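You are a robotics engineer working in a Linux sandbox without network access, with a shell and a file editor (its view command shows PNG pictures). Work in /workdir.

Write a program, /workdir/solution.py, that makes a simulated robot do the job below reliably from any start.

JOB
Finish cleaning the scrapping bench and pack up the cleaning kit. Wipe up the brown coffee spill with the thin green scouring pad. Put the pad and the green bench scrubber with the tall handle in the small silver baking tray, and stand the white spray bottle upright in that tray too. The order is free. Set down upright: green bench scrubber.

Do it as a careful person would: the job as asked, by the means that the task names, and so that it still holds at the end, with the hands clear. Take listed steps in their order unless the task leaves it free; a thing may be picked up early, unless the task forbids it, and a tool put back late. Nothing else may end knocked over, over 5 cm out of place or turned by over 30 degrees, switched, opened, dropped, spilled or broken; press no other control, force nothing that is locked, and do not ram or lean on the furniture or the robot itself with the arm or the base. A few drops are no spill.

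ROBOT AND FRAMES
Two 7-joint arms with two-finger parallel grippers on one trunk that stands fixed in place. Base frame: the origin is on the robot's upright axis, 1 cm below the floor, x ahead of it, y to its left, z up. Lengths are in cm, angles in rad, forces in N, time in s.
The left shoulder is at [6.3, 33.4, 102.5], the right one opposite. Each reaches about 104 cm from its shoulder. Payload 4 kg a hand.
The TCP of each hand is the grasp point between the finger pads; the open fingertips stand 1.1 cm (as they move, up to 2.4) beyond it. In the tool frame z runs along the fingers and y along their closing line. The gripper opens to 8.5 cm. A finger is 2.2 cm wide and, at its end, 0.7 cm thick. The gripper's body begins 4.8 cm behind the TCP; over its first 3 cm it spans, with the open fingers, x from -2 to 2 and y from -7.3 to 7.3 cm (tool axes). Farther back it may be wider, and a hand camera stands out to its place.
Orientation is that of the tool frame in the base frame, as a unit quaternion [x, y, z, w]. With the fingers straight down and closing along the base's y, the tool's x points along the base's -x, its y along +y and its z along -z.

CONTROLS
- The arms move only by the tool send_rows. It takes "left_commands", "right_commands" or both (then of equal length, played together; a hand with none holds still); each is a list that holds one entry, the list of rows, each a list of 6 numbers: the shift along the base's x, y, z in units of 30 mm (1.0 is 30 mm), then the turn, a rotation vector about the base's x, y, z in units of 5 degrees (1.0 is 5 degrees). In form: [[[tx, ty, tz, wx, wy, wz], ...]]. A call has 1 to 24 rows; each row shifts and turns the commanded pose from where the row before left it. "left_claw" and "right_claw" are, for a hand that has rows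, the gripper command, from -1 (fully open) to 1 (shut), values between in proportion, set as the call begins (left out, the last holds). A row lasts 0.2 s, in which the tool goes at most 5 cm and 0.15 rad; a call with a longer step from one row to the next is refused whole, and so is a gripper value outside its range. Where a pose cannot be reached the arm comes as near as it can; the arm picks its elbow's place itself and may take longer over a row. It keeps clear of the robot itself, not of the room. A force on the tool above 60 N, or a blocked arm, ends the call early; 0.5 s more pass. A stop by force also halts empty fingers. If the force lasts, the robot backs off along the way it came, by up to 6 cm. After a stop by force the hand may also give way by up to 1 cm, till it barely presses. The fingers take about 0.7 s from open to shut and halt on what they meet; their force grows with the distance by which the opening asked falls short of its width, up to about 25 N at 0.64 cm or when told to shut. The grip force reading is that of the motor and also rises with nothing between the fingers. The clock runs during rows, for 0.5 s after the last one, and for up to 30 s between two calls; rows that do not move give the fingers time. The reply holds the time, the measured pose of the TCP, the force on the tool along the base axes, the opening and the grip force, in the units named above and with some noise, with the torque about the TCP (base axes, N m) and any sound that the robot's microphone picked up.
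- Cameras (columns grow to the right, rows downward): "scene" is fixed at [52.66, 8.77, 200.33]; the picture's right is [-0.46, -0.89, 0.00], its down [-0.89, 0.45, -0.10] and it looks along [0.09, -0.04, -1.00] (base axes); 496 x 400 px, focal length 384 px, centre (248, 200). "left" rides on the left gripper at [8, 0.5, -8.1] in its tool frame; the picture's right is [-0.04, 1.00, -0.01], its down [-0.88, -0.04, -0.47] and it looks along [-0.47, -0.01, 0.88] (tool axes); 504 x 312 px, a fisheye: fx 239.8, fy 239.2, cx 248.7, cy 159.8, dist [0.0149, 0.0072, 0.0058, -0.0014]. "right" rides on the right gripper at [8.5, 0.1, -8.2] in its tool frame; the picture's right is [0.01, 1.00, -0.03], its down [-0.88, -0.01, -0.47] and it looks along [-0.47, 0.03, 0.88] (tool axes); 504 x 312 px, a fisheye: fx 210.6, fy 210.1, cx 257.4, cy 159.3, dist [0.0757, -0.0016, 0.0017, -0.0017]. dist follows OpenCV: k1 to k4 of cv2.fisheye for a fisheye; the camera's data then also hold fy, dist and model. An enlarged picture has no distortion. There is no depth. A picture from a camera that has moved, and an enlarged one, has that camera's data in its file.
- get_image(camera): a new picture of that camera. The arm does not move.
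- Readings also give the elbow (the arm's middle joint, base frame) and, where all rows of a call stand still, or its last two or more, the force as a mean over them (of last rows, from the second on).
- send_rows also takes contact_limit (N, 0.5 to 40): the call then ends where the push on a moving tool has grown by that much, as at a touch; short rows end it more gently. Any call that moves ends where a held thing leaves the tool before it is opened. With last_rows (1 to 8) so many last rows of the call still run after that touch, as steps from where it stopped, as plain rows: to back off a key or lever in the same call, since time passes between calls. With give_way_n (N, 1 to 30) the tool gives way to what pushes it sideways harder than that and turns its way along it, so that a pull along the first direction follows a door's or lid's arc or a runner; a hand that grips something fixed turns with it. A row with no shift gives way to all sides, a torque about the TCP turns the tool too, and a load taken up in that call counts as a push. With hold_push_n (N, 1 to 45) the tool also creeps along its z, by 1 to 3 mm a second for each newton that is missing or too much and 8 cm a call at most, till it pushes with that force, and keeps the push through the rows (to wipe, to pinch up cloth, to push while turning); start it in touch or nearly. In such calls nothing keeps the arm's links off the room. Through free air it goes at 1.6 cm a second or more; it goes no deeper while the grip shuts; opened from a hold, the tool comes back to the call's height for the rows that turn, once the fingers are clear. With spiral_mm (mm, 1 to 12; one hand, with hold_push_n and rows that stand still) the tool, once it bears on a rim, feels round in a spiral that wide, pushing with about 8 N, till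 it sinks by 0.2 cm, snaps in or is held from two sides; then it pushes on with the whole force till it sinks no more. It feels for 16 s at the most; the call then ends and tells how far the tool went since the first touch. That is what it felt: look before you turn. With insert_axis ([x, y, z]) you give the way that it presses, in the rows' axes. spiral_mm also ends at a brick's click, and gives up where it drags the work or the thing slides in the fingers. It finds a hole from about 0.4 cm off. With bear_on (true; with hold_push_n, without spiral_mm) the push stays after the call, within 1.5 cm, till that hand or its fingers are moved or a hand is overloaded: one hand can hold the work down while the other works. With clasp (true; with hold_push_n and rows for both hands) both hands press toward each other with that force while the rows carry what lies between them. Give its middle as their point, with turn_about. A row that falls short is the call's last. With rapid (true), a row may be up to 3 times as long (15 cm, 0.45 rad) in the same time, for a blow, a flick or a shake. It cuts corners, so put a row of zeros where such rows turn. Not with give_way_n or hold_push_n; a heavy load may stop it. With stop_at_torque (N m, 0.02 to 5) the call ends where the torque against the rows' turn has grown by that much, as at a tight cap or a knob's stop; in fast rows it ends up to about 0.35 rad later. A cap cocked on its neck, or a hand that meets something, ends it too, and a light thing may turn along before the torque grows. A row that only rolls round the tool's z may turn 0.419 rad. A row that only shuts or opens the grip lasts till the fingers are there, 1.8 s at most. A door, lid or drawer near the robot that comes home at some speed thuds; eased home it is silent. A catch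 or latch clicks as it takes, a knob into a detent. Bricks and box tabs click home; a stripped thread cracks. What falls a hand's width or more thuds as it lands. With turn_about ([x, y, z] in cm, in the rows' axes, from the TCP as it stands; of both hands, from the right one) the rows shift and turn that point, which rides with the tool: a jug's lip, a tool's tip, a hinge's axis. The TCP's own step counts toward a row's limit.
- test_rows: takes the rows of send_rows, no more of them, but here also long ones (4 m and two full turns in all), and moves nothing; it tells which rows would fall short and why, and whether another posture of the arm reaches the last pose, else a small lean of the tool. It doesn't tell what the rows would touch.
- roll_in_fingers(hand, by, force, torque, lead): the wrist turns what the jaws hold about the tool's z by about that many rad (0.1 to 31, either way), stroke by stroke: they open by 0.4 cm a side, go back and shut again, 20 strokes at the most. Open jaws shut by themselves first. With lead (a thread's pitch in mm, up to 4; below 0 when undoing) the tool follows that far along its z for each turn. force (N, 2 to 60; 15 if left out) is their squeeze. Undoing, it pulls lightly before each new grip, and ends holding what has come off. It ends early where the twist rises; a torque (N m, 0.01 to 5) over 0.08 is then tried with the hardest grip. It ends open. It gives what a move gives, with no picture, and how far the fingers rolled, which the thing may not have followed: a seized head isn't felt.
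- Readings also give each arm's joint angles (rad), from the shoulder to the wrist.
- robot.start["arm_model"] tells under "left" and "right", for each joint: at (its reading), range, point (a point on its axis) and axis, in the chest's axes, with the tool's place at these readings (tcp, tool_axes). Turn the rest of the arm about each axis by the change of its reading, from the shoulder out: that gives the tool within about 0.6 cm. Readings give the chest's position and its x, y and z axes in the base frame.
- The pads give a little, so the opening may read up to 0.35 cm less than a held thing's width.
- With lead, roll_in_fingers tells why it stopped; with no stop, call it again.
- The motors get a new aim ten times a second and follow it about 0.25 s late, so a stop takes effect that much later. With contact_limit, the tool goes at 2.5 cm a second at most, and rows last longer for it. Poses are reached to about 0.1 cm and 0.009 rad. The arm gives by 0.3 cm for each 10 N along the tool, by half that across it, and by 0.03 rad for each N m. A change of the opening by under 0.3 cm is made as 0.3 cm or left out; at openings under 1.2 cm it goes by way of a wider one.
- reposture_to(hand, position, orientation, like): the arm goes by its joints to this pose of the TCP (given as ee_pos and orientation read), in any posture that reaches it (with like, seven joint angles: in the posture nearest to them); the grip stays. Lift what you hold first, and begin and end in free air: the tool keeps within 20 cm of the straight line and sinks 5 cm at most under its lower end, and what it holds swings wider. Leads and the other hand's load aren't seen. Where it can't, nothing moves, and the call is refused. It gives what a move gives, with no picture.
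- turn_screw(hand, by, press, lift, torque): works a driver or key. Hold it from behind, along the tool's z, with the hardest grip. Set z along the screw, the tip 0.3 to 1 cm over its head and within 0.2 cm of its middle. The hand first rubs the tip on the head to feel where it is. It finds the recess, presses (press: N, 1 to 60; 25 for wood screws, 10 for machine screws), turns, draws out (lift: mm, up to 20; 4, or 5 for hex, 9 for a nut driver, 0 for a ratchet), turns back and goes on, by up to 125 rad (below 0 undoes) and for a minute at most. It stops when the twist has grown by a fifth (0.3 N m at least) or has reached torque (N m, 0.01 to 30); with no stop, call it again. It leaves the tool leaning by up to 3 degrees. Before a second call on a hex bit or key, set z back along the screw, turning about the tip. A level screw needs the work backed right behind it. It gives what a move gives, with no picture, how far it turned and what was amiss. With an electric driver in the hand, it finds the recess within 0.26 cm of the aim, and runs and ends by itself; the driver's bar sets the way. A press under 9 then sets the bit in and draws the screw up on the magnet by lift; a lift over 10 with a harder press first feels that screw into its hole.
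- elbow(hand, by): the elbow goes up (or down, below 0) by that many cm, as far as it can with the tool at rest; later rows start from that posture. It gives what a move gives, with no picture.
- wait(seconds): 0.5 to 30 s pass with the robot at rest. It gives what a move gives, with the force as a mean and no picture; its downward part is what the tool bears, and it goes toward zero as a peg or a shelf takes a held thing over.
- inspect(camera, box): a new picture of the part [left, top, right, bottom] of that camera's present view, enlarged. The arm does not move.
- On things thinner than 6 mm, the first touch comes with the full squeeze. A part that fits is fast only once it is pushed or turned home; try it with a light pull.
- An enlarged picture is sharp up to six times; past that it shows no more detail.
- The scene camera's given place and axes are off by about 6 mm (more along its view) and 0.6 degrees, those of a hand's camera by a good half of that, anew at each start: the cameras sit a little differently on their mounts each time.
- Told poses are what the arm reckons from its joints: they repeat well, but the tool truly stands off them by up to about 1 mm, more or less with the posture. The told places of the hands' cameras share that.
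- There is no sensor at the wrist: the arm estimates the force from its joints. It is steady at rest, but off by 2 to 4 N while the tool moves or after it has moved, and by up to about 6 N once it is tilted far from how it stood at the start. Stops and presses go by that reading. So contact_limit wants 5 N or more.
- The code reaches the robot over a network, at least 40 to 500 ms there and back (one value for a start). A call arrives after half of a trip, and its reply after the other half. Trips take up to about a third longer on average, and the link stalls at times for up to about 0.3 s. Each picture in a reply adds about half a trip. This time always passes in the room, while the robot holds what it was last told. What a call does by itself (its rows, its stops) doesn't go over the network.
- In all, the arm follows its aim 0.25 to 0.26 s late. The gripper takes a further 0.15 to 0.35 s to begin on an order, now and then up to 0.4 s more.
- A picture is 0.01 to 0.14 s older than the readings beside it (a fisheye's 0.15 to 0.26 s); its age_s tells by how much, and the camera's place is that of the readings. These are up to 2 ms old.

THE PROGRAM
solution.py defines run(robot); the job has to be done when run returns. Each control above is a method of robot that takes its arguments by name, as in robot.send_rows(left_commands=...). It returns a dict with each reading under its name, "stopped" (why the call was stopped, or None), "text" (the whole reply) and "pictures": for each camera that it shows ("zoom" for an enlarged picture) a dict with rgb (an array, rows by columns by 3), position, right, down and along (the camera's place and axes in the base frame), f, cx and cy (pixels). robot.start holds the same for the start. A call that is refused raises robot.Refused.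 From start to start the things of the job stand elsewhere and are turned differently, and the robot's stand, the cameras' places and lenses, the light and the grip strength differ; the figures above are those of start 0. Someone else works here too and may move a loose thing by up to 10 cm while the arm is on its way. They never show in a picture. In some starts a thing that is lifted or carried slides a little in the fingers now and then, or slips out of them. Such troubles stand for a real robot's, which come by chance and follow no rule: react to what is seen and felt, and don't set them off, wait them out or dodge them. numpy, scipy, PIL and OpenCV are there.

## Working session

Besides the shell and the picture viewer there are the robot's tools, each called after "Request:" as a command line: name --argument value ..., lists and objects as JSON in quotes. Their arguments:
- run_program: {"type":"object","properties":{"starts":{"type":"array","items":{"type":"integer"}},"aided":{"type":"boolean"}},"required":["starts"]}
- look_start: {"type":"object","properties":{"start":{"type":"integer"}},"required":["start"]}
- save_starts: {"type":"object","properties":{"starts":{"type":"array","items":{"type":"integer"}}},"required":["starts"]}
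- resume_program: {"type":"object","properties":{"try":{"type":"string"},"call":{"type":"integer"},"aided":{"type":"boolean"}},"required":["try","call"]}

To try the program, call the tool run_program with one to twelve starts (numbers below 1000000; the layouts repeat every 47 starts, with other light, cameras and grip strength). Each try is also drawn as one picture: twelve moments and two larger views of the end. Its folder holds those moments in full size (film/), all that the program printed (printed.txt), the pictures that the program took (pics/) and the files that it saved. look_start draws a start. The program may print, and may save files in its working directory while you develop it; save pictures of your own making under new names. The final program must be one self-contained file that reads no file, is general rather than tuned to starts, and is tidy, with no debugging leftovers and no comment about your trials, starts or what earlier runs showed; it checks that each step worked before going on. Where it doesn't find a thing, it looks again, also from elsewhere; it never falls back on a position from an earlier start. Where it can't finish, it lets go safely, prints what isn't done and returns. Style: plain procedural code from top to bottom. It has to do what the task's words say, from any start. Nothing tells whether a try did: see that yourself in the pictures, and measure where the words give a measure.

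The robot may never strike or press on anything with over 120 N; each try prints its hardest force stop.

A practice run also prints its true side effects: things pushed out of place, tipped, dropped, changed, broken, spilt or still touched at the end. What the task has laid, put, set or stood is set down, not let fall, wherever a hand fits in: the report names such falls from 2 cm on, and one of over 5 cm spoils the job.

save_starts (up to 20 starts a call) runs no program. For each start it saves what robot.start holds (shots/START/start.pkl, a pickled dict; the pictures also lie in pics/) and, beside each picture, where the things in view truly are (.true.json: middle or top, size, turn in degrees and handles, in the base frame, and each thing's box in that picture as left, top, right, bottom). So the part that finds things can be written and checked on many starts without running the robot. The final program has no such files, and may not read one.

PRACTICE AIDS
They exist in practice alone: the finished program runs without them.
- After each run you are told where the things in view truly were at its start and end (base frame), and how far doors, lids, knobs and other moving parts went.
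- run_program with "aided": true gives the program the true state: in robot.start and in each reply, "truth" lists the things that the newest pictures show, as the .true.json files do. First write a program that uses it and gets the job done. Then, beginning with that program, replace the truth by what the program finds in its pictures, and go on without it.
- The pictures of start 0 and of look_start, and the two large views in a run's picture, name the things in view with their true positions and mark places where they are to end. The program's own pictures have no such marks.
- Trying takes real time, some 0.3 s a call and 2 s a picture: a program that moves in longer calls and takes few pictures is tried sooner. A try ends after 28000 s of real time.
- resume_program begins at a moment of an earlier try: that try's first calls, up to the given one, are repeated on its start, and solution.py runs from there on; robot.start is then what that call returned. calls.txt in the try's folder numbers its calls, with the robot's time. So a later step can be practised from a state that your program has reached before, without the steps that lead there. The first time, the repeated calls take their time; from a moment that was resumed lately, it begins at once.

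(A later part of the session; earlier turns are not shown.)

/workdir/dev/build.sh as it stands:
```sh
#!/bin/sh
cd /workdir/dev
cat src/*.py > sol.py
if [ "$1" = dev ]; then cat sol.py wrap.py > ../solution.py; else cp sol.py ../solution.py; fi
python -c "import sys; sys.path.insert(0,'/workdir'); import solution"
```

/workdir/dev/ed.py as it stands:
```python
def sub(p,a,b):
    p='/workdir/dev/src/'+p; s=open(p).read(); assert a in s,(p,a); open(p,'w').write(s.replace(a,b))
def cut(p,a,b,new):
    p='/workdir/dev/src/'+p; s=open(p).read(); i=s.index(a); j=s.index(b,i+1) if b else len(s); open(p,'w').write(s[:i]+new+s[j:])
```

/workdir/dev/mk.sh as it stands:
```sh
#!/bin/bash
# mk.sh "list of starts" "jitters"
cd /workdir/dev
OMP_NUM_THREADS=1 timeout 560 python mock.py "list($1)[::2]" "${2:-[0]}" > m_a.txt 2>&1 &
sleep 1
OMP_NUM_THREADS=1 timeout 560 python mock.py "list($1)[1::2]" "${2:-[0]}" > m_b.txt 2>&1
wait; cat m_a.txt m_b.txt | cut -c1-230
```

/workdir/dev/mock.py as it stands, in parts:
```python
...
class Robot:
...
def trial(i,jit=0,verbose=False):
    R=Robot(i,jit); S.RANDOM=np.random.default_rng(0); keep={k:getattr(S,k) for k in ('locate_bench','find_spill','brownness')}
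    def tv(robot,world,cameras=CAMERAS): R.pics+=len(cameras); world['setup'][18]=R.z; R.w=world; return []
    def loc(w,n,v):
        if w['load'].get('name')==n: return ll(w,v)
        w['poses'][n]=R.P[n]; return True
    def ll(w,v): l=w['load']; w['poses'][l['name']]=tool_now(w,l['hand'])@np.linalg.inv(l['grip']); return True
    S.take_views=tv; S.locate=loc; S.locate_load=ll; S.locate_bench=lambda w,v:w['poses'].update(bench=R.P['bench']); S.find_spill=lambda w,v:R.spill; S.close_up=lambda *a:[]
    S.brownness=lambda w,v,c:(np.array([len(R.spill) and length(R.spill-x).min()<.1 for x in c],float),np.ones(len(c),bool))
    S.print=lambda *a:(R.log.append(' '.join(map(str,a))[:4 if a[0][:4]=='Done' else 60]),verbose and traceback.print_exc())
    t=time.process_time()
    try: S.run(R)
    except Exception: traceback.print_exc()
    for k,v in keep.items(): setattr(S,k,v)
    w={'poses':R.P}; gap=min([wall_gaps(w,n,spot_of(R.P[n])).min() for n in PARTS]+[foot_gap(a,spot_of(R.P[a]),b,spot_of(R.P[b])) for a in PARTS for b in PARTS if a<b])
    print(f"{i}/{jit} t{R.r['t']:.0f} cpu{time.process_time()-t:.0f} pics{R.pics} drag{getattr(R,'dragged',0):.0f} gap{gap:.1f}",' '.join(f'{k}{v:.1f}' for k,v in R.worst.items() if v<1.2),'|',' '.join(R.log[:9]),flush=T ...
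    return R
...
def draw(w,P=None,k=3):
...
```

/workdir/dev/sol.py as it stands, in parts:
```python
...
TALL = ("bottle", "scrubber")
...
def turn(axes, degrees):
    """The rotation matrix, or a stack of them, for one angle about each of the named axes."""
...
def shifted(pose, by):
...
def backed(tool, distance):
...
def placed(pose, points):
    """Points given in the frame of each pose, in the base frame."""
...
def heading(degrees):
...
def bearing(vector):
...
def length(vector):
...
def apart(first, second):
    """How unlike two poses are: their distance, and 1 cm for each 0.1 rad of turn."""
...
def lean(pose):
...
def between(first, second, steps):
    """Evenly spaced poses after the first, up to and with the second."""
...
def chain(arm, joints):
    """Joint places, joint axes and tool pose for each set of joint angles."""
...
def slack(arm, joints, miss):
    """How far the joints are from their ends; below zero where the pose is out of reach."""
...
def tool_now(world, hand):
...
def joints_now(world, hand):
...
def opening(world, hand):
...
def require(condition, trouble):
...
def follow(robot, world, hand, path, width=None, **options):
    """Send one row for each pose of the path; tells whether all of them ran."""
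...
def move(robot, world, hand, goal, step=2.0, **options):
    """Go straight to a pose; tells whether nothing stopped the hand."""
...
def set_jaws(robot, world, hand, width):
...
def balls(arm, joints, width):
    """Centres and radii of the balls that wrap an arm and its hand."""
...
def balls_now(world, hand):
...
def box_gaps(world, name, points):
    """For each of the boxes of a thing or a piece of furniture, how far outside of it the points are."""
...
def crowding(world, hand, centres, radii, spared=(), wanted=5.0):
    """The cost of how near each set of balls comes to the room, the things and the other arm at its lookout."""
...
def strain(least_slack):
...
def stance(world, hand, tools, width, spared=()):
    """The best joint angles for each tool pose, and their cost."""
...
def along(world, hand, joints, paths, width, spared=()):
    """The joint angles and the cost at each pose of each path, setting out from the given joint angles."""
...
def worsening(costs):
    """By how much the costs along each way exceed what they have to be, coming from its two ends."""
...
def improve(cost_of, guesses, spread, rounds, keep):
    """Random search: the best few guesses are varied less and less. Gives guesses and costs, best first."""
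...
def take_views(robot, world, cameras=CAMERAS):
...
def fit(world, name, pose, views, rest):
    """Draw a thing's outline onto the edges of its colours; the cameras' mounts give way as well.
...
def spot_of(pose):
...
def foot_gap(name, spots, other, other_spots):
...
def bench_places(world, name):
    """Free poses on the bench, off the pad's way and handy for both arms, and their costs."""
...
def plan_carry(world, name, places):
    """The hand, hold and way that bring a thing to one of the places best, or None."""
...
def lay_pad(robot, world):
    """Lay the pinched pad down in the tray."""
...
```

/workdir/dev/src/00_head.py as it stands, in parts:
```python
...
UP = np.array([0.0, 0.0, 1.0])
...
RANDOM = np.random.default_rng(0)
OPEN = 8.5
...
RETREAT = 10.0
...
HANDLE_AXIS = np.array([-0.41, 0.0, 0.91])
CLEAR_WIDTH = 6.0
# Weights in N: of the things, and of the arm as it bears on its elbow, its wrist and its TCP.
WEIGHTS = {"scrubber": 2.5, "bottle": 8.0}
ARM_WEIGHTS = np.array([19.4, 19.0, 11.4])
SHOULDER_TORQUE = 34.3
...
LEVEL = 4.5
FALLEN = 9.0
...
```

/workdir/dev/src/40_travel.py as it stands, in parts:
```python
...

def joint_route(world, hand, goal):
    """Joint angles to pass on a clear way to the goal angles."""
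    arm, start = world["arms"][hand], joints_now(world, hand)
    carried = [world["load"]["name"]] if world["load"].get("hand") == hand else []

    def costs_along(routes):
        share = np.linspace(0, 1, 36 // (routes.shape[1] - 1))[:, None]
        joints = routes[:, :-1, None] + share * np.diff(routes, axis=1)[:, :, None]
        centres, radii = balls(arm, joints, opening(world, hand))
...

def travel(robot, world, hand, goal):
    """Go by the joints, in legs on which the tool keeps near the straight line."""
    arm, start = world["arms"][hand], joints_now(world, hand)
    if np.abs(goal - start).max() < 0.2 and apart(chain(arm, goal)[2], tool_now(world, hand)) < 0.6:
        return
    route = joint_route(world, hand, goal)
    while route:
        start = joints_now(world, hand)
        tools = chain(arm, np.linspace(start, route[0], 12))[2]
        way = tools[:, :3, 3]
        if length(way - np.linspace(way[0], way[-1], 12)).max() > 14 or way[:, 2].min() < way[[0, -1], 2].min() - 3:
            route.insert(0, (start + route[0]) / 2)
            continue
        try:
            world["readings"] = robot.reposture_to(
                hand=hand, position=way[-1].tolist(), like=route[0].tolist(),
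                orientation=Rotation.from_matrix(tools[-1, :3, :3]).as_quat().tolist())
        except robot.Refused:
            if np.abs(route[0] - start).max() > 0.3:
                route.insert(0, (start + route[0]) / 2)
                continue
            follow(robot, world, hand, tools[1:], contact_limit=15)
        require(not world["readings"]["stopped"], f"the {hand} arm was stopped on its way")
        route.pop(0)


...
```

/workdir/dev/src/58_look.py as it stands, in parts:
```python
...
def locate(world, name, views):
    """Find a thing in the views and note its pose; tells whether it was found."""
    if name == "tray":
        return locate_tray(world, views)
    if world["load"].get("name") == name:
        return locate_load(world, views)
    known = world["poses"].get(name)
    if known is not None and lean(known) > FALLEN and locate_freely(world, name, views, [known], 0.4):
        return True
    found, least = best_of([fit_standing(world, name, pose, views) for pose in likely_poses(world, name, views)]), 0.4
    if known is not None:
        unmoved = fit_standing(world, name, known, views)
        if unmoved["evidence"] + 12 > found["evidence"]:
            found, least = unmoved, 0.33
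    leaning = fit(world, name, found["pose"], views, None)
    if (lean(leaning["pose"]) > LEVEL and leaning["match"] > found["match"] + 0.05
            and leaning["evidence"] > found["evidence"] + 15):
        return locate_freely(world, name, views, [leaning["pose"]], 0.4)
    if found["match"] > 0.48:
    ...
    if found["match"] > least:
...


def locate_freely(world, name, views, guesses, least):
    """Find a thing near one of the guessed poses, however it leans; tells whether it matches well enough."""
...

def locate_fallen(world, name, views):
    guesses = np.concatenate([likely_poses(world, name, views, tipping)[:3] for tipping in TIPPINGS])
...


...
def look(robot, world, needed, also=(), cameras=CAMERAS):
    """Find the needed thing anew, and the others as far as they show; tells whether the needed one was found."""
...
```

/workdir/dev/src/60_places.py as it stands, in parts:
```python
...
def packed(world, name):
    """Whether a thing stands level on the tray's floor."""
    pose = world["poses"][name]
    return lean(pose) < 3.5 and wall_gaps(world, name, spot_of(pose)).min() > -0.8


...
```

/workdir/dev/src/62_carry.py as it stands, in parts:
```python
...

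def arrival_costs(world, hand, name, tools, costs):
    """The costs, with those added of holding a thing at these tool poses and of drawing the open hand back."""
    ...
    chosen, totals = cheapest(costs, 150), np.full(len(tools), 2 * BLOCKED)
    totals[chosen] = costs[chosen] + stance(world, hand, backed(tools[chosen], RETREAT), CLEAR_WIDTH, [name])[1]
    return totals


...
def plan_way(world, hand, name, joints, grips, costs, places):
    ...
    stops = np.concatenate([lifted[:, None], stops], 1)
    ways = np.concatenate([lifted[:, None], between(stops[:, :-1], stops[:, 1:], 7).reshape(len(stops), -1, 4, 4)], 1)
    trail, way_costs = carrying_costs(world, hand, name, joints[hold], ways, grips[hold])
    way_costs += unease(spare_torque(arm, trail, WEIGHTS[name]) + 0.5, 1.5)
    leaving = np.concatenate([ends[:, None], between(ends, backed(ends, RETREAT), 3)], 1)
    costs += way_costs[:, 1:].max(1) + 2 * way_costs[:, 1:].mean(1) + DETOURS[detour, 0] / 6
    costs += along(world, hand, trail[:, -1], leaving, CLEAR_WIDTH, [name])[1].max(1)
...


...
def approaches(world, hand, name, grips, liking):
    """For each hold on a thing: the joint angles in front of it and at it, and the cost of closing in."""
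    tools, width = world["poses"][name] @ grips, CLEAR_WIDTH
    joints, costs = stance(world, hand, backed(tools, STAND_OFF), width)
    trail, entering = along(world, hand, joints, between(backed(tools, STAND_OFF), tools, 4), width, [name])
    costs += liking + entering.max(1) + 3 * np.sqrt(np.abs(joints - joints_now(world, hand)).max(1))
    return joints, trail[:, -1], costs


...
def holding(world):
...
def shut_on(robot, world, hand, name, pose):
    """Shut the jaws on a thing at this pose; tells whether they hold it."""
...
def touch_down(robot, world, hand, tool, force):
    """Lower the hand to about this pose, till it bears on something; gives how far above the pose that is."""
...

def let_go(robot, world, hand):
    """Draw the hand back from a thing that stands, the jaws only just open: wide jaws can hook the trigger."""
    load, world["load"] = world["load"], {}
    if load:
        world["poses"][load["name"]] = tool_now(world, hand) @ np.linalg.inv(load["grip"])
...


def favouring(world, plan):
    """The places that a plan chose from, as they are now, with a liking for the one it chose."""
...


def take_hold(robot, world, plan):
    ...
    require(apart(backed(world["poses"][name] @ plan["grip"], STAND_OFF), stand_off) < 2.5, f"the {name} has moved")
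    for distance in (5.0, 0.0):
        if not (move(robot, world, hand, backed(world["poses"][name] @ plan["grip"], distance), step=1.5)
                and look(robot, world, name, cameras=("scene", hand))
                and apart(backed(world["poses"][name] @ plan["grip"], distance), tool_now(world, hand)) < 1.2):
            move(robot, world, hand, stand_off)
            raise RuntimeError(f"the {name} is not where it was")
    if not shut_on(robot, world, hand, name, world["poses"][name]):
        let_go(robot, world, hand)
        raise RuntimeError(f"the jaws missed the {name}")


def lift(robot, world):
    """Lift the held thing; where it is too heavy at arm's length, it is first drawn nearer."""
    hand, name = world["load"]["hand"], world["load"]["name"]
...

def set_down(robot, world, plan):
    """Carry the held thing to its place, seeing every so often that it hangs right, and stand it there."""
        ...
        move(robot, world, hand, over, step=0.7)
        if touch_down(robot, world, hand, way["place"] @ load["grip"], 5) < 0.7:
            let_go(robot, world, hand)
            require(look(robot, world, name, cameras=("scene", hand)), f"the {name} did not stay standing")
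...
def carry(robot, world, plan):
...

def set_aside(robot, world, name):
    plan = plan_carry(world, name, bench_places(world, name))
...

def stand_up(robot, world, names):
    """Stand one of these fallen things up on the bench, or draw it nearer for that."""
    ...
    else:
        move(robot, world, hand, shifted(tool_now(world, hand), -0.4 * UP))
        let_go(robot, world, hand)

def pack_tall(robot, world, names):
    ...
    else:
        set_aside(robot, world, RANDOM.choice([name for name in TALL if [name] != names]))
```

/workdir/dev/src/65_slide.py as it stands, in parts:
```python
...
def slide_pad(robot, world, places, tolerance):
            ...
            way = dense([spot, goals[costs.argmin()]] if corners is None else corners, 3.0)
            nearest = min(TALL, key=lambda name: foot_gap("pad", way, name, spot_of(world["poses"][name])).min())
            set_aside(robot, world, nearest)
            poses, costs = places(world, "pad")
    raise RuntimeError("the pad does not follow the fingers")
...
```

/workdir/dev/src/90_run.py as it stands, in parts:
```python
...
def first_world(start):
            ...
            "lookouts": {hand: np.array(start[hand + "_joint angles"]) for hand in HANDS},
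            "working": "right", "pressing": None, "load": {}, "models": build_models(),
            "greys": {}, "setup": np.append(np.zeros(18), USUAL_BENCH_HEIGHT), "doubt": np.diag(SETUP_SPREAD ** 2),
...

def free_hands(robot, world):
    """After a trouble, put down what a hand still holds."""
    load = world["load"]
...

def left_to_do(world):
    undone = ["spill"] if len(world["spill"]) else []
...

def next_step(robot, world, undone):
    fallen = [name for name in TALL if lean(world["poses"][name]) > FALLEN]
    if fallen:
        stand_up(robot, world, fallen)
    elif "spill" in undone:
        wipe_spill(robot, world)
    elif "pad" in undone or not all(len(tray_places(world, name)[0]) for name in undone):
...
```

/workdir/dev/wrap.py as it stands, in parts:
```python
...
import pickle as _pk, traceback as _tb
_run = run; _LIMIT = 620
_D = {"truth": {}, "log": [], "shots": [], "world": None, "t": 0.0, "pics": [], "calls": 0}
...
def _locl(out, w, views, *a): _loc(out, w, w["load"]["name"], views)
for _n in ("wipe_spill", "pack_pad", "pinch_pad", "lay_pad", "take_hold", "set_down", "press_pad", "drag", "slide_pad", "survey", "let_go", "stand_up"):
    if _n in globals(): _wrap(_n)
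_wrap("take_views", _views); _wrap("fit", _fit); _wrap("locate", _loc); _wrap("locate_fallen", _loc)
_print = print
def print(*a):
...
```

```bash
cd /workdir/dev && python - <<'E'
from ed import *
cut('62_carry.py','def let_go(','def favouring(','''def draw_back(robot, world, hand, name, way):
    """Draw the open hand back this way and tell whether the thing stays; if it comes along, it is put back."""
    start, pose = tool_now(world, hand), world["poses"][name]
    for distance in (3.5, RETREAT):
        move(robot, world, hand, shifted(start, distance * way), step=distance / 7)
        locate_freely(world, name, take_views(robot, world, ("scene", hand)), [pose, shifted(pose, distance * way)], 0.4)
        if (world["poses"][name] @ np.linalg.inv(pose) @ start - start)[:3, 3] @ way > distance / 2:
            move(robot, world, hand, start, step=0.7)
            world["poses"][name] = pose
            return False
    return True


def let_go(robot, world):
    """Leave a held thing where it rests.

    Wide jaws can hook the bottle's trigger and a rising hand its head, so the jaws open little and leave level.
    """
    load, world["load"] = world["load"], {}
    hand, name = load["hand"], load["name"]
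    tool, width = tool_now(world, hand), opening(world, hand)
    world["poses"][name] = tool @ np.linalg.inv(load["grip"])
    under_head = name == "bottle" and lean(world["poses"][name]) < 45
    way = -heading(bearing(tool[:3, 2])) if under_head and tool[2, 2] < 0 else -tool[:3, 2]
    sinking = np.clip(load["grip"][2, 3] - 18.5, 0, 1.2)
    for wider, lower in RELEASES:
        set_jaws(robot, world, hand, min(width + wider, OPEN))
        move(robot, world, hand, shifted(tool, -(sinking + lower) * under_head * UP), step=0.5)
        if draw_back(robot, world, hand, name, way):
            return
    move(robot, world, hand, shifted(tool, RETREAT * way), step=0.5)
    raise RuntimeError(f"the {name} clings to the fingers")


''')
sub('62_carry.py','''            let_go(robot, world, hand)
            require(look(robot, world, name, cameras=("scene", hand)), f"the {name} did not stay standing")
            return
''','''            let_go(robot, world)
            return
''')
sub('62_carry.py','''-0.4 * UP))
        let_go(robot, world, hand)''','''-0.4 * UP))
        let_go(robot, world)''')
cut('62_carry.py','    for distance in (5.0, 0.0):','def lift(','''    for distance in (5.0, 0.0):
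        move(robot, world, hand, backed(world["poses"][name] @ plan["grip"], distance), step=1.0, contact_limit=12)
        if not (look(robot, world, name, cameras=("scene", hand))
                and apart(backed(world["poses"][name] @ plan["grip"], distance), tool_now(world, hand)) < 1.2):
            move(robot, world, hand, stand_off)
            raise RuntimeError(f"the {name} is not where it was")
    if not shut_on(robot, world, hand, name, world["poses"][name]):
        set_jaws(robot, world, hand, CLEAR_WIDTH)
        move(robot, world, hand, stand_off, step=1.0)
        raise RuntimeError(f"the jaws missed the {name}")


''')
sub('62_carry.py','''    costs += liking + entering.max(1) + 3 * np.sqrt(np.abs(joints - joints_now(world, hand)).max(1))
    return joints, trail[:, -1], costs
''','''    costs += liking + entering.max(1) + 3 * np.sqrt(np.abs(joints - joints_now(world, hand)).max(1))
    return joints, trail[:, -1], costs + RANDOM.uniform(0, 15 * max(world["troubles"] - 1, 0), len(costs))
''')
sub('62_carry.py','''    """For each hold on a thing: the joint angles in front of it and at it, and the cost of closing in."""
''','''    """For each hold on a thing: the joint angles in front of it and at it, and the cost of closing in.

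    After troubles in a row, chance enters the costs so that other holds get their turn.
    """
''')
sub('00_head.py','CLEAR_WIDTH = 6.0\n','''CLEAR_WIDTH = 6.0
# How much wider and lower the jaws go to get off a thing, try after try.
RELEASES = [(1.6, 0.0), (1.6, 1.0), (0.8, 1.5), (OPEN, 1.5)]
''')
sub('58_look.py','''    if known is not None and lean(known) > FALLEN and locate_freely(world, name, views, [known], 0.4):
        return True
''','''    if known is not None and lean(known) > FALLEN and locate_lying(world, name, views):
        return True
''')
sub('58_look.py','''def locate_fallen(''','''def locate_lying(world, name, views):
    """Find a fallen thing where it was last seen, if possible with the same lean and its lowest point on the bench."""
    known = world["poses"][name]
    found = fit(world, name, known, views, known[2, 3] - placed(known, world["models"][name]["points"])[:, 2].min())
    if found["match"] > 0.5:
        world["poses"][name] = found["pose"]
    return found["match"] > 0.5 or locate_freely(world, name, views, [known], 0.4)


def locate_fallen(''')
sub('60_places.py','lean(pose) < 3.5','lean(pose) < LEVEL')
cut('90_run.py','def free_hands(','def left_to_do(','''def step_away(robot, world):
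    """Take a hand that has lost its load away from it, in the direction that is clearest."""
    load, world["load"] = world["load"], {}
    hand, views = load["hand"], take_views(robot, world)
    if not locate(world, load["name"], views):
        locate_fallen(world, load["name"], views)
    directions = np.vstack([UP, heading(np.arange(0, 360, 45))])
    ways = shifted(tool_now(world, hand), np.arange(1, 9)[:, None] * directions[:, None])
    costs = along(world, hand, np.tile(joints_now(world, hand), (len(ways), 1)), ways, opening(world, hand))[1]
    follow(robot, world, hand, ways[costs.sum(1).argmin()], contact_limit=12)


def free_hands(robot, world):
    """After a trouble, put down what a hand still holds."""
    load = world["load"]
    load["troubles"] = load.get("troubles", 0) + 1
    if not holding(world):
        step_away(robot, world)
    elif load["troubles"] > 2:
        move(robot, world, load["hand"], shifted(tool_now(world, load["hand"]), -30 * UP), step=0.5, contact_limit=7)
        let_go(robot, world)
    elif load["name"] == "pad":
        lay_pad(robot, world)
    else:
        places = tray_places if load["troubles"] == 1 and packed(world, "pad") else bench_places
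        set_down(robot, world, {"name": load["name"], "places": places, "place": world["poses"][load["name"]]})


''')
sub('90_run.py','''            free_hands(robot, world)
''','''            if world["load"]:
                free_hands(robot, world)
''')
sub('90_run.py','''            next_step(robot, world, undone)
        except (RuntimeError, robot.Refused) as trouble:
            print("Trouble:", trouble)
''','''            next_step(robot, world, undone)
            world["troubles"] = 0
        except (RuntimeError, robot.Refused) as trouble:
            print("Trouble:", trouble)
            world["troubles"] += 1
''')
sub('90_run.py','"load": {}, "models"','"load": {}, "troubles": 0, "models"')
E
sed -i 's/S.take_views=tv; S.locate=loc;/S.take_views=tv; S.locate=loc; S.locate_freely=lambda w,n,v,g,l:loc(w,n,v);/' mock.py
sed -i 's/"let_go", "stand_up"/"let_go", "stand_up", "step_away"/; s/_wrap("locate_fallen", _loc)/_wrap("locate_fallen", _loc); _wrap("draw_back", lambda out, r, w, h, n, way: _loc(out, w, n, None))/' wrap.py
./mk.sh "range(30)" "[0]"
```

```text
0/0 t268 cpu9 pics100 drag82 gap1.2  | pad:l bot:r22 scr:r Done
2/0 t288 cpu8 pics92 drag66 gap1.2  | pad:l bot:r179 scr:l Done
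4/0 t235 cpu9 pics87 drag73 gap0.5  | pad:l scr:l bot:r97 Done
6/0 t283 cpu9 pics104 drag86 gap1.2  | pad:l scr:l bot:r90 Done
8/0 t266 cpu8 pics87 drag64 gap1.2  | pad:r bot:r172 scr:l Done
10/0 t289 cpu14 pics110 drag59 gap1.2  | pad:l bot:r82 bot:r179 scr:r Done
12/0 t307 cpu13 pics98 drag95 gap0.6  | pad:l scr:r bot:r90 Done
14/0 t260 cpu8 pics90 drag70 gap1.2  | pad:l scr:r bot:l97 Done
16/0 t284 cpu8 pics92 drag79 gap1.2  | pad:r scr:r bot:r172 Done
18/0 t280 cpu8 pics97 drag74 gap1.2  | pad:l bot:l149 scr:r Done
20/0 t240 cpu7 pics84 drag65 gap1.2  | pad:l bot:l172 scr:l Done
22/0 t280 cpu8 pics96 drag78 gap1.2  | pad:l bot:l112 scr:r Done
24/0 t265 cpu9 pics97 drag74 gap1.2  | pad:l scr:l bot:r127 Done
26/0 t326 cpu13 pics124 drag91 gap1.2  | pad:l bot:r179 bot:l165 scr:l Done
28/0 t295 cpu10 pics99 drag89 gap1.2  | pad:l bot:r22 scr:l Done
1/0 t277 cpu8 pics95 drag77 gap1.2  | pad:l scr:l bot:l97 Done
3/0 t287 cpu9 pics95 drag71 gap1.2  | pad:r bot:r22 scr:r Done
5/0 t284 cpu8 pics98 drag79 gap1.2  | pad:l bot:r89 scr:l Done
7/0 t235 cpu8 pics84 drag63 gap1.2  | pad:l scr:l bot:l127 Done
9/0 t256 cpu7 pics93 drag65 gap1.2  | pad:l bot:l97 scr:r Done
11/0 t289 cpu10 pics94 drag90 gap1.2 bot1.0 | pad:r bot:r22 scr:r Done
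13/0 t275 cpu10 pics91 drag74 gap1.2  | pad:l bot:l22 scr:r Done
15/0 t315 cpu11 pics102 drag89 gap0.5  | pad:r scr:r bot:r105 Done
17/0 t267 cpu9 pics92 drag69 gap0.5  | pad:l scr:l bot:r82 Done
19/0 t267 cpu8 pics95 drag77 gap1.2 slide1.0 | pad:l bot:r142 scr:r Done
21/0 t296 cpu9 pics99 drag88 gap1.2 bot0.7 slide0.6 LIMIT0.0 | pad:l bot:r142 scr:l Done
23/0 t284 cpu9 pics92 drag79 gap1.2  | pad:r bot:r119 scr:r Done
25/0 t283 cpu8 pics96 drag96 gap1.2  | pad:l bot:r82 scr:l Done
27/0 t286 cpu9 pics96 drag88 gap1.2  | pad:r scr:l bot:l97 Done
29/0 t235 cpu8 pics86 drag69 gap1.2  | pad:l scr:l bot:l105 Done
```

```bash
cd /workdir/dev && cat > t13.py <<'E'
import mock, sol as S, traceback
from mock import *
class W(dict):
    def __setitem__(s,k,v):
        if k=='LIMIT' and k not in s:
            f=sys._getframe(1); print('LIMIT',f.f_locals['h'],f.f_locals['q'].round(2),f.f_locals['miss'],[x.name for x in traceback.extract_stack()][-6:-1])
        dict.__setitem__(s,k,v)
i0=Robot.__init__
def init(s,*a): i0(s,*a); s.worst=W()
Robot.__init__=init
np.set_printoptions(precision=2)
trial(21)
def ws(robot,w):
    out=[]
    for n in TALL:
        pl=bench_places(w,n); p=plan_carry(w,n,pl); out.append('%s %d %s'%(n[:3],len(pl[0]),p and round(p['cost'])))
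    print(out,end=' '); raise KeyboardInterrupt
S.wipe_spill=ws
for i in range(30):
    try: trial(i)
    except KeyboardInterrupt: print(i)
E
python t13.py
```

```text
LIMIT left [ 0.96  0.03  0.66  2.05  0.77  0.14 -0.42] 1.1357487922541258 ['pack_tall', 'carry', 'set_down', 'follow', 'send_rows']
21/0 t296 cpu17 pics99 drag88 gap1.2 bot0.7 slide0.6 LIMIT0.0 | pad:l bot:r142 scr:l Done
['bot 72 18', 'scr 72 18'] 0
['bot 72 37', 'scr 72 10'] 1
['bot 72 13', 'scr 72 17'] 2
['bot 72 44', 'scr 72 28'] 3
['bot 72 18', 'scr 72 16'] 4
['bot 72 21', 'scr 72 16'] 5
['bot 72 None', 'scr 72 11'] 6
['bot 72 18', 'scr 72 17'] 7
['bot 72 16', 'scr 72 15'] 8
['bot 72 18', 'scr 72 16'] 9
['bot 72 28', 'scr 72 11'] 10
['bot 72 22', 'scr 72 22'] 11
['bot 72 35', 'scr 72 17'] 12
['bot 72 23', 'scr 72 18'] 13
['bot 72 18', 'scr 72 16'] 14
['bot 72 64', 'scr 72 28'] 15
['bot 72 27', 'scr 72 21'] 16
['bot 72 31', 'scr 72 15'] 17
['bot 72 16', 'scr 72 11'] 18
['bot 72 17', 'scr 72 11'] 19
['bot 72 22', 'scr 72 20'] 20
['bot 72 17', 'scr 72 22'] 21
['bot 72 18', 'scr 72 19'] 22
['bot 72 30', 'scr 72 21'] 23
['bot 72 None', 'scr 72 13'] 24
['bot 72 19', 'scr 72 20'] 25
['bot 72 18', 'scr 72 20'] 26
['bot 72 20', 'scr 72 20'] 27
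['bot 72 27', 'scr 72 18'] 28
['bot 72 27', 'scr 72 12'] 29
```

```bash
cd /workdir/dev && cat > t13.py <<'E'
import mock, sol as S, traceback
from mock import *
ch=S.cheapest
def ws(robot,w):
    out=[]
    for N in (72,200,600):
        S.cheapest=lambda c,k:ch(c,N if k==72 else k)
        t=time.process_time(); n='bottle'; pl=bench_places(w,n); p=plan_carry(w,n,pl); out.append('%d %s %s %.1fs'%(len(pl[0]),p and round(p['cost']),p and spot_of(p['place']).round(),time.process_time()-t))
    print(out,end=' '); cv2.imwrite('/tmp/d%d.png'%i,draw(w)); raise KeyboardInterrupt
S.wipe_spill=ws
for i in (6,24,15):
    try: trial(i)
    except KeyboardInterrupt: print(i)
cv2.imwrite('/tmp/v.png',np.hstack([cv2.imread('/tmp/d%d.png'%i) for i in (6,24)]))
E
python t13.py
```

```text
['72 None None 0.1s', '200 None None 0.1s', '276 None None 0.2s'] 6
['72 None None 0.1s', '178 None None 0.1s', '178 None None 0.1s'] 24
['72 64 [ 20. -79. 130.] 0.6s', '200 64 [ 20. -79. 130.] 0.6s', '208 64 [ 20. -79. 130.] 0.5s'] 15
```

View /tmp/v.png

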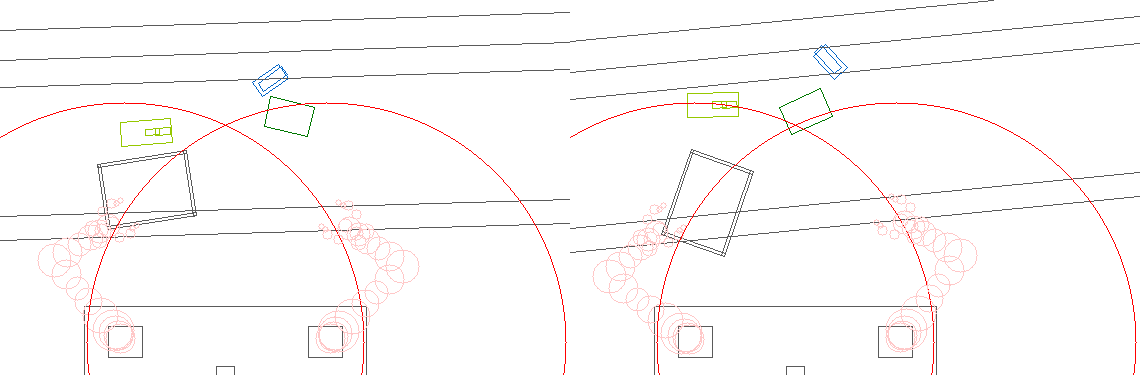

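```bash
cd /workdir/dev && python - <<'E'
from ed import *
cut('62_carry.py','def set_aside(','def stand_up(','''def set_aside(robot, world, names):
    """Carry the first of these things that a hand can take to a free place on the bench."""
    plan = next(filter(None, (plan_carry(world, name, bench_places(world, name)) for name in names)), None)
    require(plan, f"no hand can take the {names[0]}")
    carry(robot, world, {**plan, "places": bench_places})


''')
sub('62_carry.py','RANDOM.choice([name for name in TALL if [name] != names])','RANDOM.permutation([name for name in TALL if [name] != names]).tolist()')
sub('65_slide.py','''            nearest = min(TALL, key=lambda name: foot_gap("pad", way, name, spot_of(world["poses"][name])).min())
            set_aside(robot, world, nearest)
''','''            gaps = {name: foot_gap("pad", way, name, spot_of(world["poses"][name])).min() for name in TALL}
            set_aside(robot, world, sorted(TALL, key=gaps.get))
''')
sub('62_carry.py','''        if touch_down(robot, world, hand, way["place"] @ load["grip"], 5) < 0.7:
''','''        above = touch_down(robot, world, hand, way["place"] @ load["grip"], 5)
        require(holding(world), f"the {name} slipped out of the fingers")
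        if above < 0.7:
''')
E
./mk.sh "range(30)" "[1,2]" | grep -v "gap[01].[0-9]  | \(pad:. \)\(bot:[lr0-9]* \|scr:. \)*Done"
```

```text
0/1 t267 cpu9 pics92 drag91 gap1.2 scr0.3 | pad:l bot:r172 scr:r Done
14/1 t267 cpu8 pics89 drag84 gap1.2 slide1.2 | pad:l scr:r bot:l135 Done
28/1 t285 cpu9 pics94 drag91 gap1.2 LIMIT0.0 | Trouble: no clear way for the left arm pad:l bot:r142 scr:l Done
14/2 t227 cpu8 pics84 drag62 gap1.2 slide0.9 | pad:l scr:r bot:r97 Done
28/2 t280 cpu8 pics99 drag92 gap1.2 LIMIT0.0 | pad:l bot:r82 scr:l Done
27/1 t279 cpu8 pics89 drag73 gap1.2 bot1.0 | pad:l bot:l172 scr:l Done
1/2 t257 cpu8 pics90 drag73 gap1.2 scr-0.1 | pad:l scr:l bot:l134 Done
5/2 t269 cpu7 pics93 drag69 gap1.2 bot0.7 | pad:l bot:r7 scr:l Done
11/2 t323 cpu10 pics107 drag116 gap1.2 bot1.2 | pad:r bot:l142 scr:r Done
```

```bash
cd /workdir/dev && cat > t13.py <<'E'
import mock, sol as S, traceback
from mock import *
class W(dict):
    def __setitem__(s,k,v):
        f=sys._getframe(1)
        if k=='LIMIT':
            print('LIMIT',f.f_locals['h'],f.f_locals['q'].round(2),round(f.f_locals['miss'],1),[x.name for x in traceback.extract_stack()][-6:-2])
        elif k in('scr','bot') and v<.4 and v<s.get(k,9): print(k,round(v,1),[x.name for x in traceback.extract_stack()][-7:-2])
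        dict.__setitem__(s,k,v)
i0=Robot.__init__
def init(s,*a): i0(s,*a); s.worst=W()
Robot.__init__=init
np.set_printoptions(precision=2)
R=trial(28,1); trial(28,2); trial(1,2); trial(0,1); print(R.arms['left']['range'].T)
E
python t13.py | uniq | head -40
```

```text
LIMIT left [ 1.18  1.15  0.53  0.23  0.    1.78 -1.5 ] 0.8 ['park', 'lift_fingers', 'move', 'follow']
28/1 t285 cpu18 pics94 drag91 gap1.2 LIMIT0.0 | Trouble: no clear way for the left arm pad:l bot:r142 scr:l Done
LIMIT left [ 1.08  1.3   0.65 -0.1  -0.17  1.84 -1.32] 0.4 ['press_pad', 'lift_fingers', 'move', 'follow']
LIMIT left [ 1.18  1.17  0.67  0.26 -0.15  1.65 -1.28] 1.1 ['press_pad', 'lift_fingers', 'move', 'follow']
LIMIT left [ 1.14  1.2   0.68  0.12 -0.17  1.73 -1.29] 1.2 ['press_pad', 'lift_fingers', 'move', 'follow']
28/2 t280 cpu14 pics99 drag92 gap1.2 LIMIT0.0 | pad:l bot:r82 scr:l Done
scr -0.1 ['run', 'stand_back', 'park', 'travel', 'reposture_to']
1/2 t257 cpu14 pics90 drag73 gap1.2 scr-0.1 | pad:l scr:l bot:l134 Done
scr 0.4 ['wipe_spill', 'slide_pad', 'drag', 'follow', 'send_rows']
scr 0.3 ['wipe_spill', 'slide_pad', 'drag', 'follow', 'send_rows']
0/1 t267 cpu14 pics92 drag91 gap1.2 scr0.3 | pad:l bot:r172 scr:r Done
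[[-3.05 -2.2  -3.05  0.03 -3.05 -2.04 -3.05]
 [ 3.05  2.2   3.05  2.53  3.05  2.04  3.05]]
```

```bash
cd /workdir/dev && cat > t13.py <<'E'
import mock, sol as S, traceback
from mock import *
class W(dict):
    def __setitem__(s,k,v):
        f=sys._getframe(1)
        if k in('scr','bot') and f.f_locals['g']<1.5 and f.f_back.f_code.co_name=='reposture_to':
            b=f.f_back.f_locals; print(k,round(f.f_locals['g'],1),'at %.2f of %.2f'%(np.abs(b['j']-b['q']).max(),b['d']),f.f_locals['s'].log)
        dict.__setitem__(s,k,v)
i0=Robot.__init__
def init(s,*a): i0(s,*a); s.worst=W()
Robot.__init__=init
np.set_printoptions(precision=2)
trial(1,2)
E
python t13.py | uniq | head -20
```

```text
scr -0.1 at 0.04 of 0.51 ['pad:l', 'scr:l', 'bot:l134']
scr 0.4 at 0.08 of 0.51 ['pad:l', 'scr:l', 'bot:l134']
1/2 t257 cpu14 pics90 drag73 gap1.2 scr-0.1 | pad:l scr:l bot:l134 Done
```

```bash
cd /workdir/dev && python - <<'E'
from ed import *
sub('62_carry.py','''def arrival_costs(''','''def way_out(name, tools):
    """The direction in which a hand leaves a standing thing: backward, but not upward under the bottle's head."""
    back = -tools[..., :3, 2]
    return np.where((name == "bottle") & (back[..., 2:] > 0), heading(bearing(back)), back)


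def arrival_costs(''')
sub('62_carry.py','''    totals[chosen] = costs[chosen] + stance(world, hand, backed(tools[chosen], RETREAT), CLEAR_WIDTH, [name])[1]
''','''    away = shifted(tools[chosen], RETREAT * way_out(name, tools[chosen]))
    totals[chosen] = costs[chosen] + stance(world, hand, away, CLEAR_WIDTH, [name])[1]
''')
sub('62_carry.py','''    leaving = np.concatenate([ends[:, None], between(ends, backed(ends, RETREAT), 3)], 1)
''','''    leaving = shifted(ends[:, None], np.linspace(0, RETREAT * way_out(name, ends), 4, axis=1))
''')
cut('62_carry.py','    under_head = name','    for wider, lower','''    under_head = name == "bottle" and lean(world["poses"][name]) < 45
    way = way_out(name, tool) if under_head else -tool[:3, 2]
    sinking = np.clip(load["grip"][2, 3] - 19.4, 0, 1.2)
''')
E
./mk.sh "range(30)" "[0,2]" | grep -v "gap[01].[0-9]  | \(pad:. \)\(bot:[lr0-9]* \|scr:. \)*Done"; ./build.sh dev
```

```text
14/2 t227 cpu8 pics84 drag62 gap1.2 slide0.9 | pad:l scr:r bot:r97 Done
28/2 t280 cpu9 pics99 drag92 gap1.2 LIMIT0.0 | pad:l bot:r82 scr:l Done
11/0 t289 cpu10 pics94 drag90 gap1.2 bot1.0 | pad:r bot:r22 scr:r Done
19/0 t266 cpu8 pics95 drag77 gap1.2 slide1.0 | pad:l bot:r142 scr:r Done
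21/0 t295 cpu9 pics99 drag88 gap1.2 bot0.7 slide0.6 LIMIT0.0 | pad:l bot:r142 scr:l Done
1/2 t257 cpu8 pics90 drag73 gap1.2 scr-0.1 | pad:l scr:l bot:l134 Done
5/2 t269 cpu7 pics93 drag69 gap1.2 bot0.7 | pad:l bot:r7 scr:l Done
11/2 t323 cpu10 pics107 drag116 gap1.2 bot1.2 | pad:r bot:l142 scr:r Done
```

```bash
cd /workdir/dev && cat > t13.py <<'E'
import mock, sol as S, traceback
from mock import *
db=S.draw_back
def d(robot,w,h,n,way):
    def g():
        c,r=balls_now(w,h); x=box_gaps(w,'scrubber',c)-r; return x.min().round(1),np.unravel_index(x.argmin(),x.shape)
    a=g(); o=db(robot,w,h,n,way); print(n,a,g(),way,tool_now(w,h)[:3,3]); cv2.imwrite('/tmp/v.png',draw(w,k=5)); return o
S.draw_back=d
trial(1,2)
E
python t13.py | uniq | head -20
```

```text
scrubber (np.float64(-0.6), (np.int64(2), np.int64(22))) (np.float64(5.9), (np.int64(1), np.int64(18))) [-0.9  0.3  0.3] [ 46.7  51.7 110.2]
bottle (np.float64(3.0), (np.int64(2), np.int64(25))) (np.float64(2.4), (np.int64(2), np.int64(24))) [-1.   0.2  0. ] [ 55.5  39.3 111.1]
1/2 t257 cpu13 pics90 drag73 gap1.2 scr-0.1 | pad:l scr:l bot:l134 Done
```

```bash
cd /workdir/dev && python - <<'E'
from ed import *
cut('40_travel.py','def joint_route(','def travel(','''def route_costs(world, hand, routes, count):
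    """The cost at so many points of each leg of each route of joint angles, closest together at the leg's ends."""
    arm, load = world["arms"][hand], world["load"]
    share = np.sin(np.linspace(0, np.pi / 2, count))[:, None] ** 2
    joints = routes[:, :-1, None] + share * np.diff(routes, axis=1)[:, :, None]
    centres, radii = balls(arm, joints, opening(world, hand))
    carried = [load["name"]] if load.get("hand") == hand else []
    for name in carried:
        skin = placed(chain(arm, joints)[2] @ np.linalg.inv(load["grip"]), world["models"][name]["skin"][:8])
        centres, radii = np.concatenate([centres, skin], -2), np.append(radii, np.zeros(8))
    costs = crowding(world, hand, centres, radii, carried, wanted=9.0) + strain(slack(arm, joints, 0.0)) / 3
    return costs.reshape(len(routes), -1)


def joint_route(world, hand, goal):
    """Joint angles to pass on a clear way to the goal angles."""
    start = joints_now(world, hand)

    def through(vias):
        return np.concatenate([np.tile(start, (len(vias), 1, 1)), vias, np.tile(goal, (len(vias), 1, 1))], 1)

    def cost_of(vias):
        costs, legs = route_costs(world, hand, through(vias), 20), length(np.diff(through(vias), axis=1))
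        return 2 * costs.mean(1) + worsening(costs).max(1) + legs.sum(1)

    if worsening(route_costs(world, hand, np.array([[start, goal]]), 150)).max() < 1.0:
        return [goal]
    straight = np.tile(start + np.array([[1 / 3], [2 / 3]]) * (goal - start), (32, 1, 1))
    for spread in (0.25, 0.35, 0.5, 0.8):
        vias, _ = improve(cost_of, straight, spread, rounds=22, keep=3)
        if worsening(route_costs(world, hand, through(vias[:1]), 100)).max() < 16 * spread:
            return [*vias[0], goal]
    raise RuntimeError(f"no clear way for the {hand} arm")


''')
E
./mk.sh "range(30)" "[0,2]" | grep -v "gap[01].[0-9]  | \(pad:. \)\(bot:[lr0-9]* \|scr:. \)*Done"; cat m_a.txt m_b.txt | awk '{t+=substr($2,2); c+=substr($3,4)} END{print t/NR,c/NR}'; ./build.sh dev
```

```text
14/2 t227 cpu7 pics84 drag62 gap1.2 slide0.9 | pad:l scr:r bot:r97 Done
28/2 t284 cpu9 pics99 drag92 gap1.2 LIMIT0.0 | pad:l bot:r82 scr:l Done
11/0 t289 cpu10 pics94 drag90 gap1.2 bot1.0 | pad:r bot:r22 scr:r Done
19/0 t267 cpu8 pics95 drag77 gap1.2 slide1.0 | pad:l bot:r142 scr:r Done
21/0 t294 cpu9 pics99 drag88 gap1.2 bot0.7 slide0.6 LIMIT0.0 | pad:l bot:r142 scr:l Done
1/2 t257 cpu8 pics90 drag73 gap1.2 scr1.1 | pad:l scr:l bot:l134 Done
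11/2 t323 cpu10 pics107 drag116 gap1.2 bot1.2 | pad:r bot:l142 scr:r Done
275.317 8.91667
```

```bash
cd /workdir/dev && python - <<'E'
from ed import *
sub('62_carry.py','''    ways = np.concatenate([lifted[:, None], between(stops[:, :-1], stops[:, 1:], 7).reshape(len(stops), -1, 4, 4)], 1)
''','''    ways = np.concatenate([lifted[:, None], between(stops[:, :-1], stops[:, 1:], 10).reshape(-1, 30, 4, 4)], 1)
''')
E
sed -i 's/_LIMIT = 620/_LIMIT = 800/' wrap.py; ./mk.sh "range(8)" "[0]"; ./build.sh dev
```

```text
0/0 t266 cpu10 pics97 drag82 gap1.2  | pad:l bot:r22 scr:r Done
2/0 t284 cpu9 pics92 drag66 gap1.2  | pad:l bot:r179 scr:l Done
4/0 t235 cpu10 pics87 drag73 gap0.5  | pad:l scr:l bot:r97 Done
6/0 t280 cpu9 pics104 drag86 gap1.2  | pad:l scr:l bot:r90 Done
1/0 t278 cpu9 pics92 drag77 gap1.2  | pad:l scr:l bot:l90 Done
3/0 t294 cpu10 pics95 drag71 gap1.2  | pad:r bot:r22 scr:r Done
5/0 t283 cpu8 pics98 drag79 gap1.2  | pad:l bot:r89 scr:l Done
7/0 t256 cpu9 pics87 drag63 gap1.2  | pad:l bot:l127 scr:l Done
```

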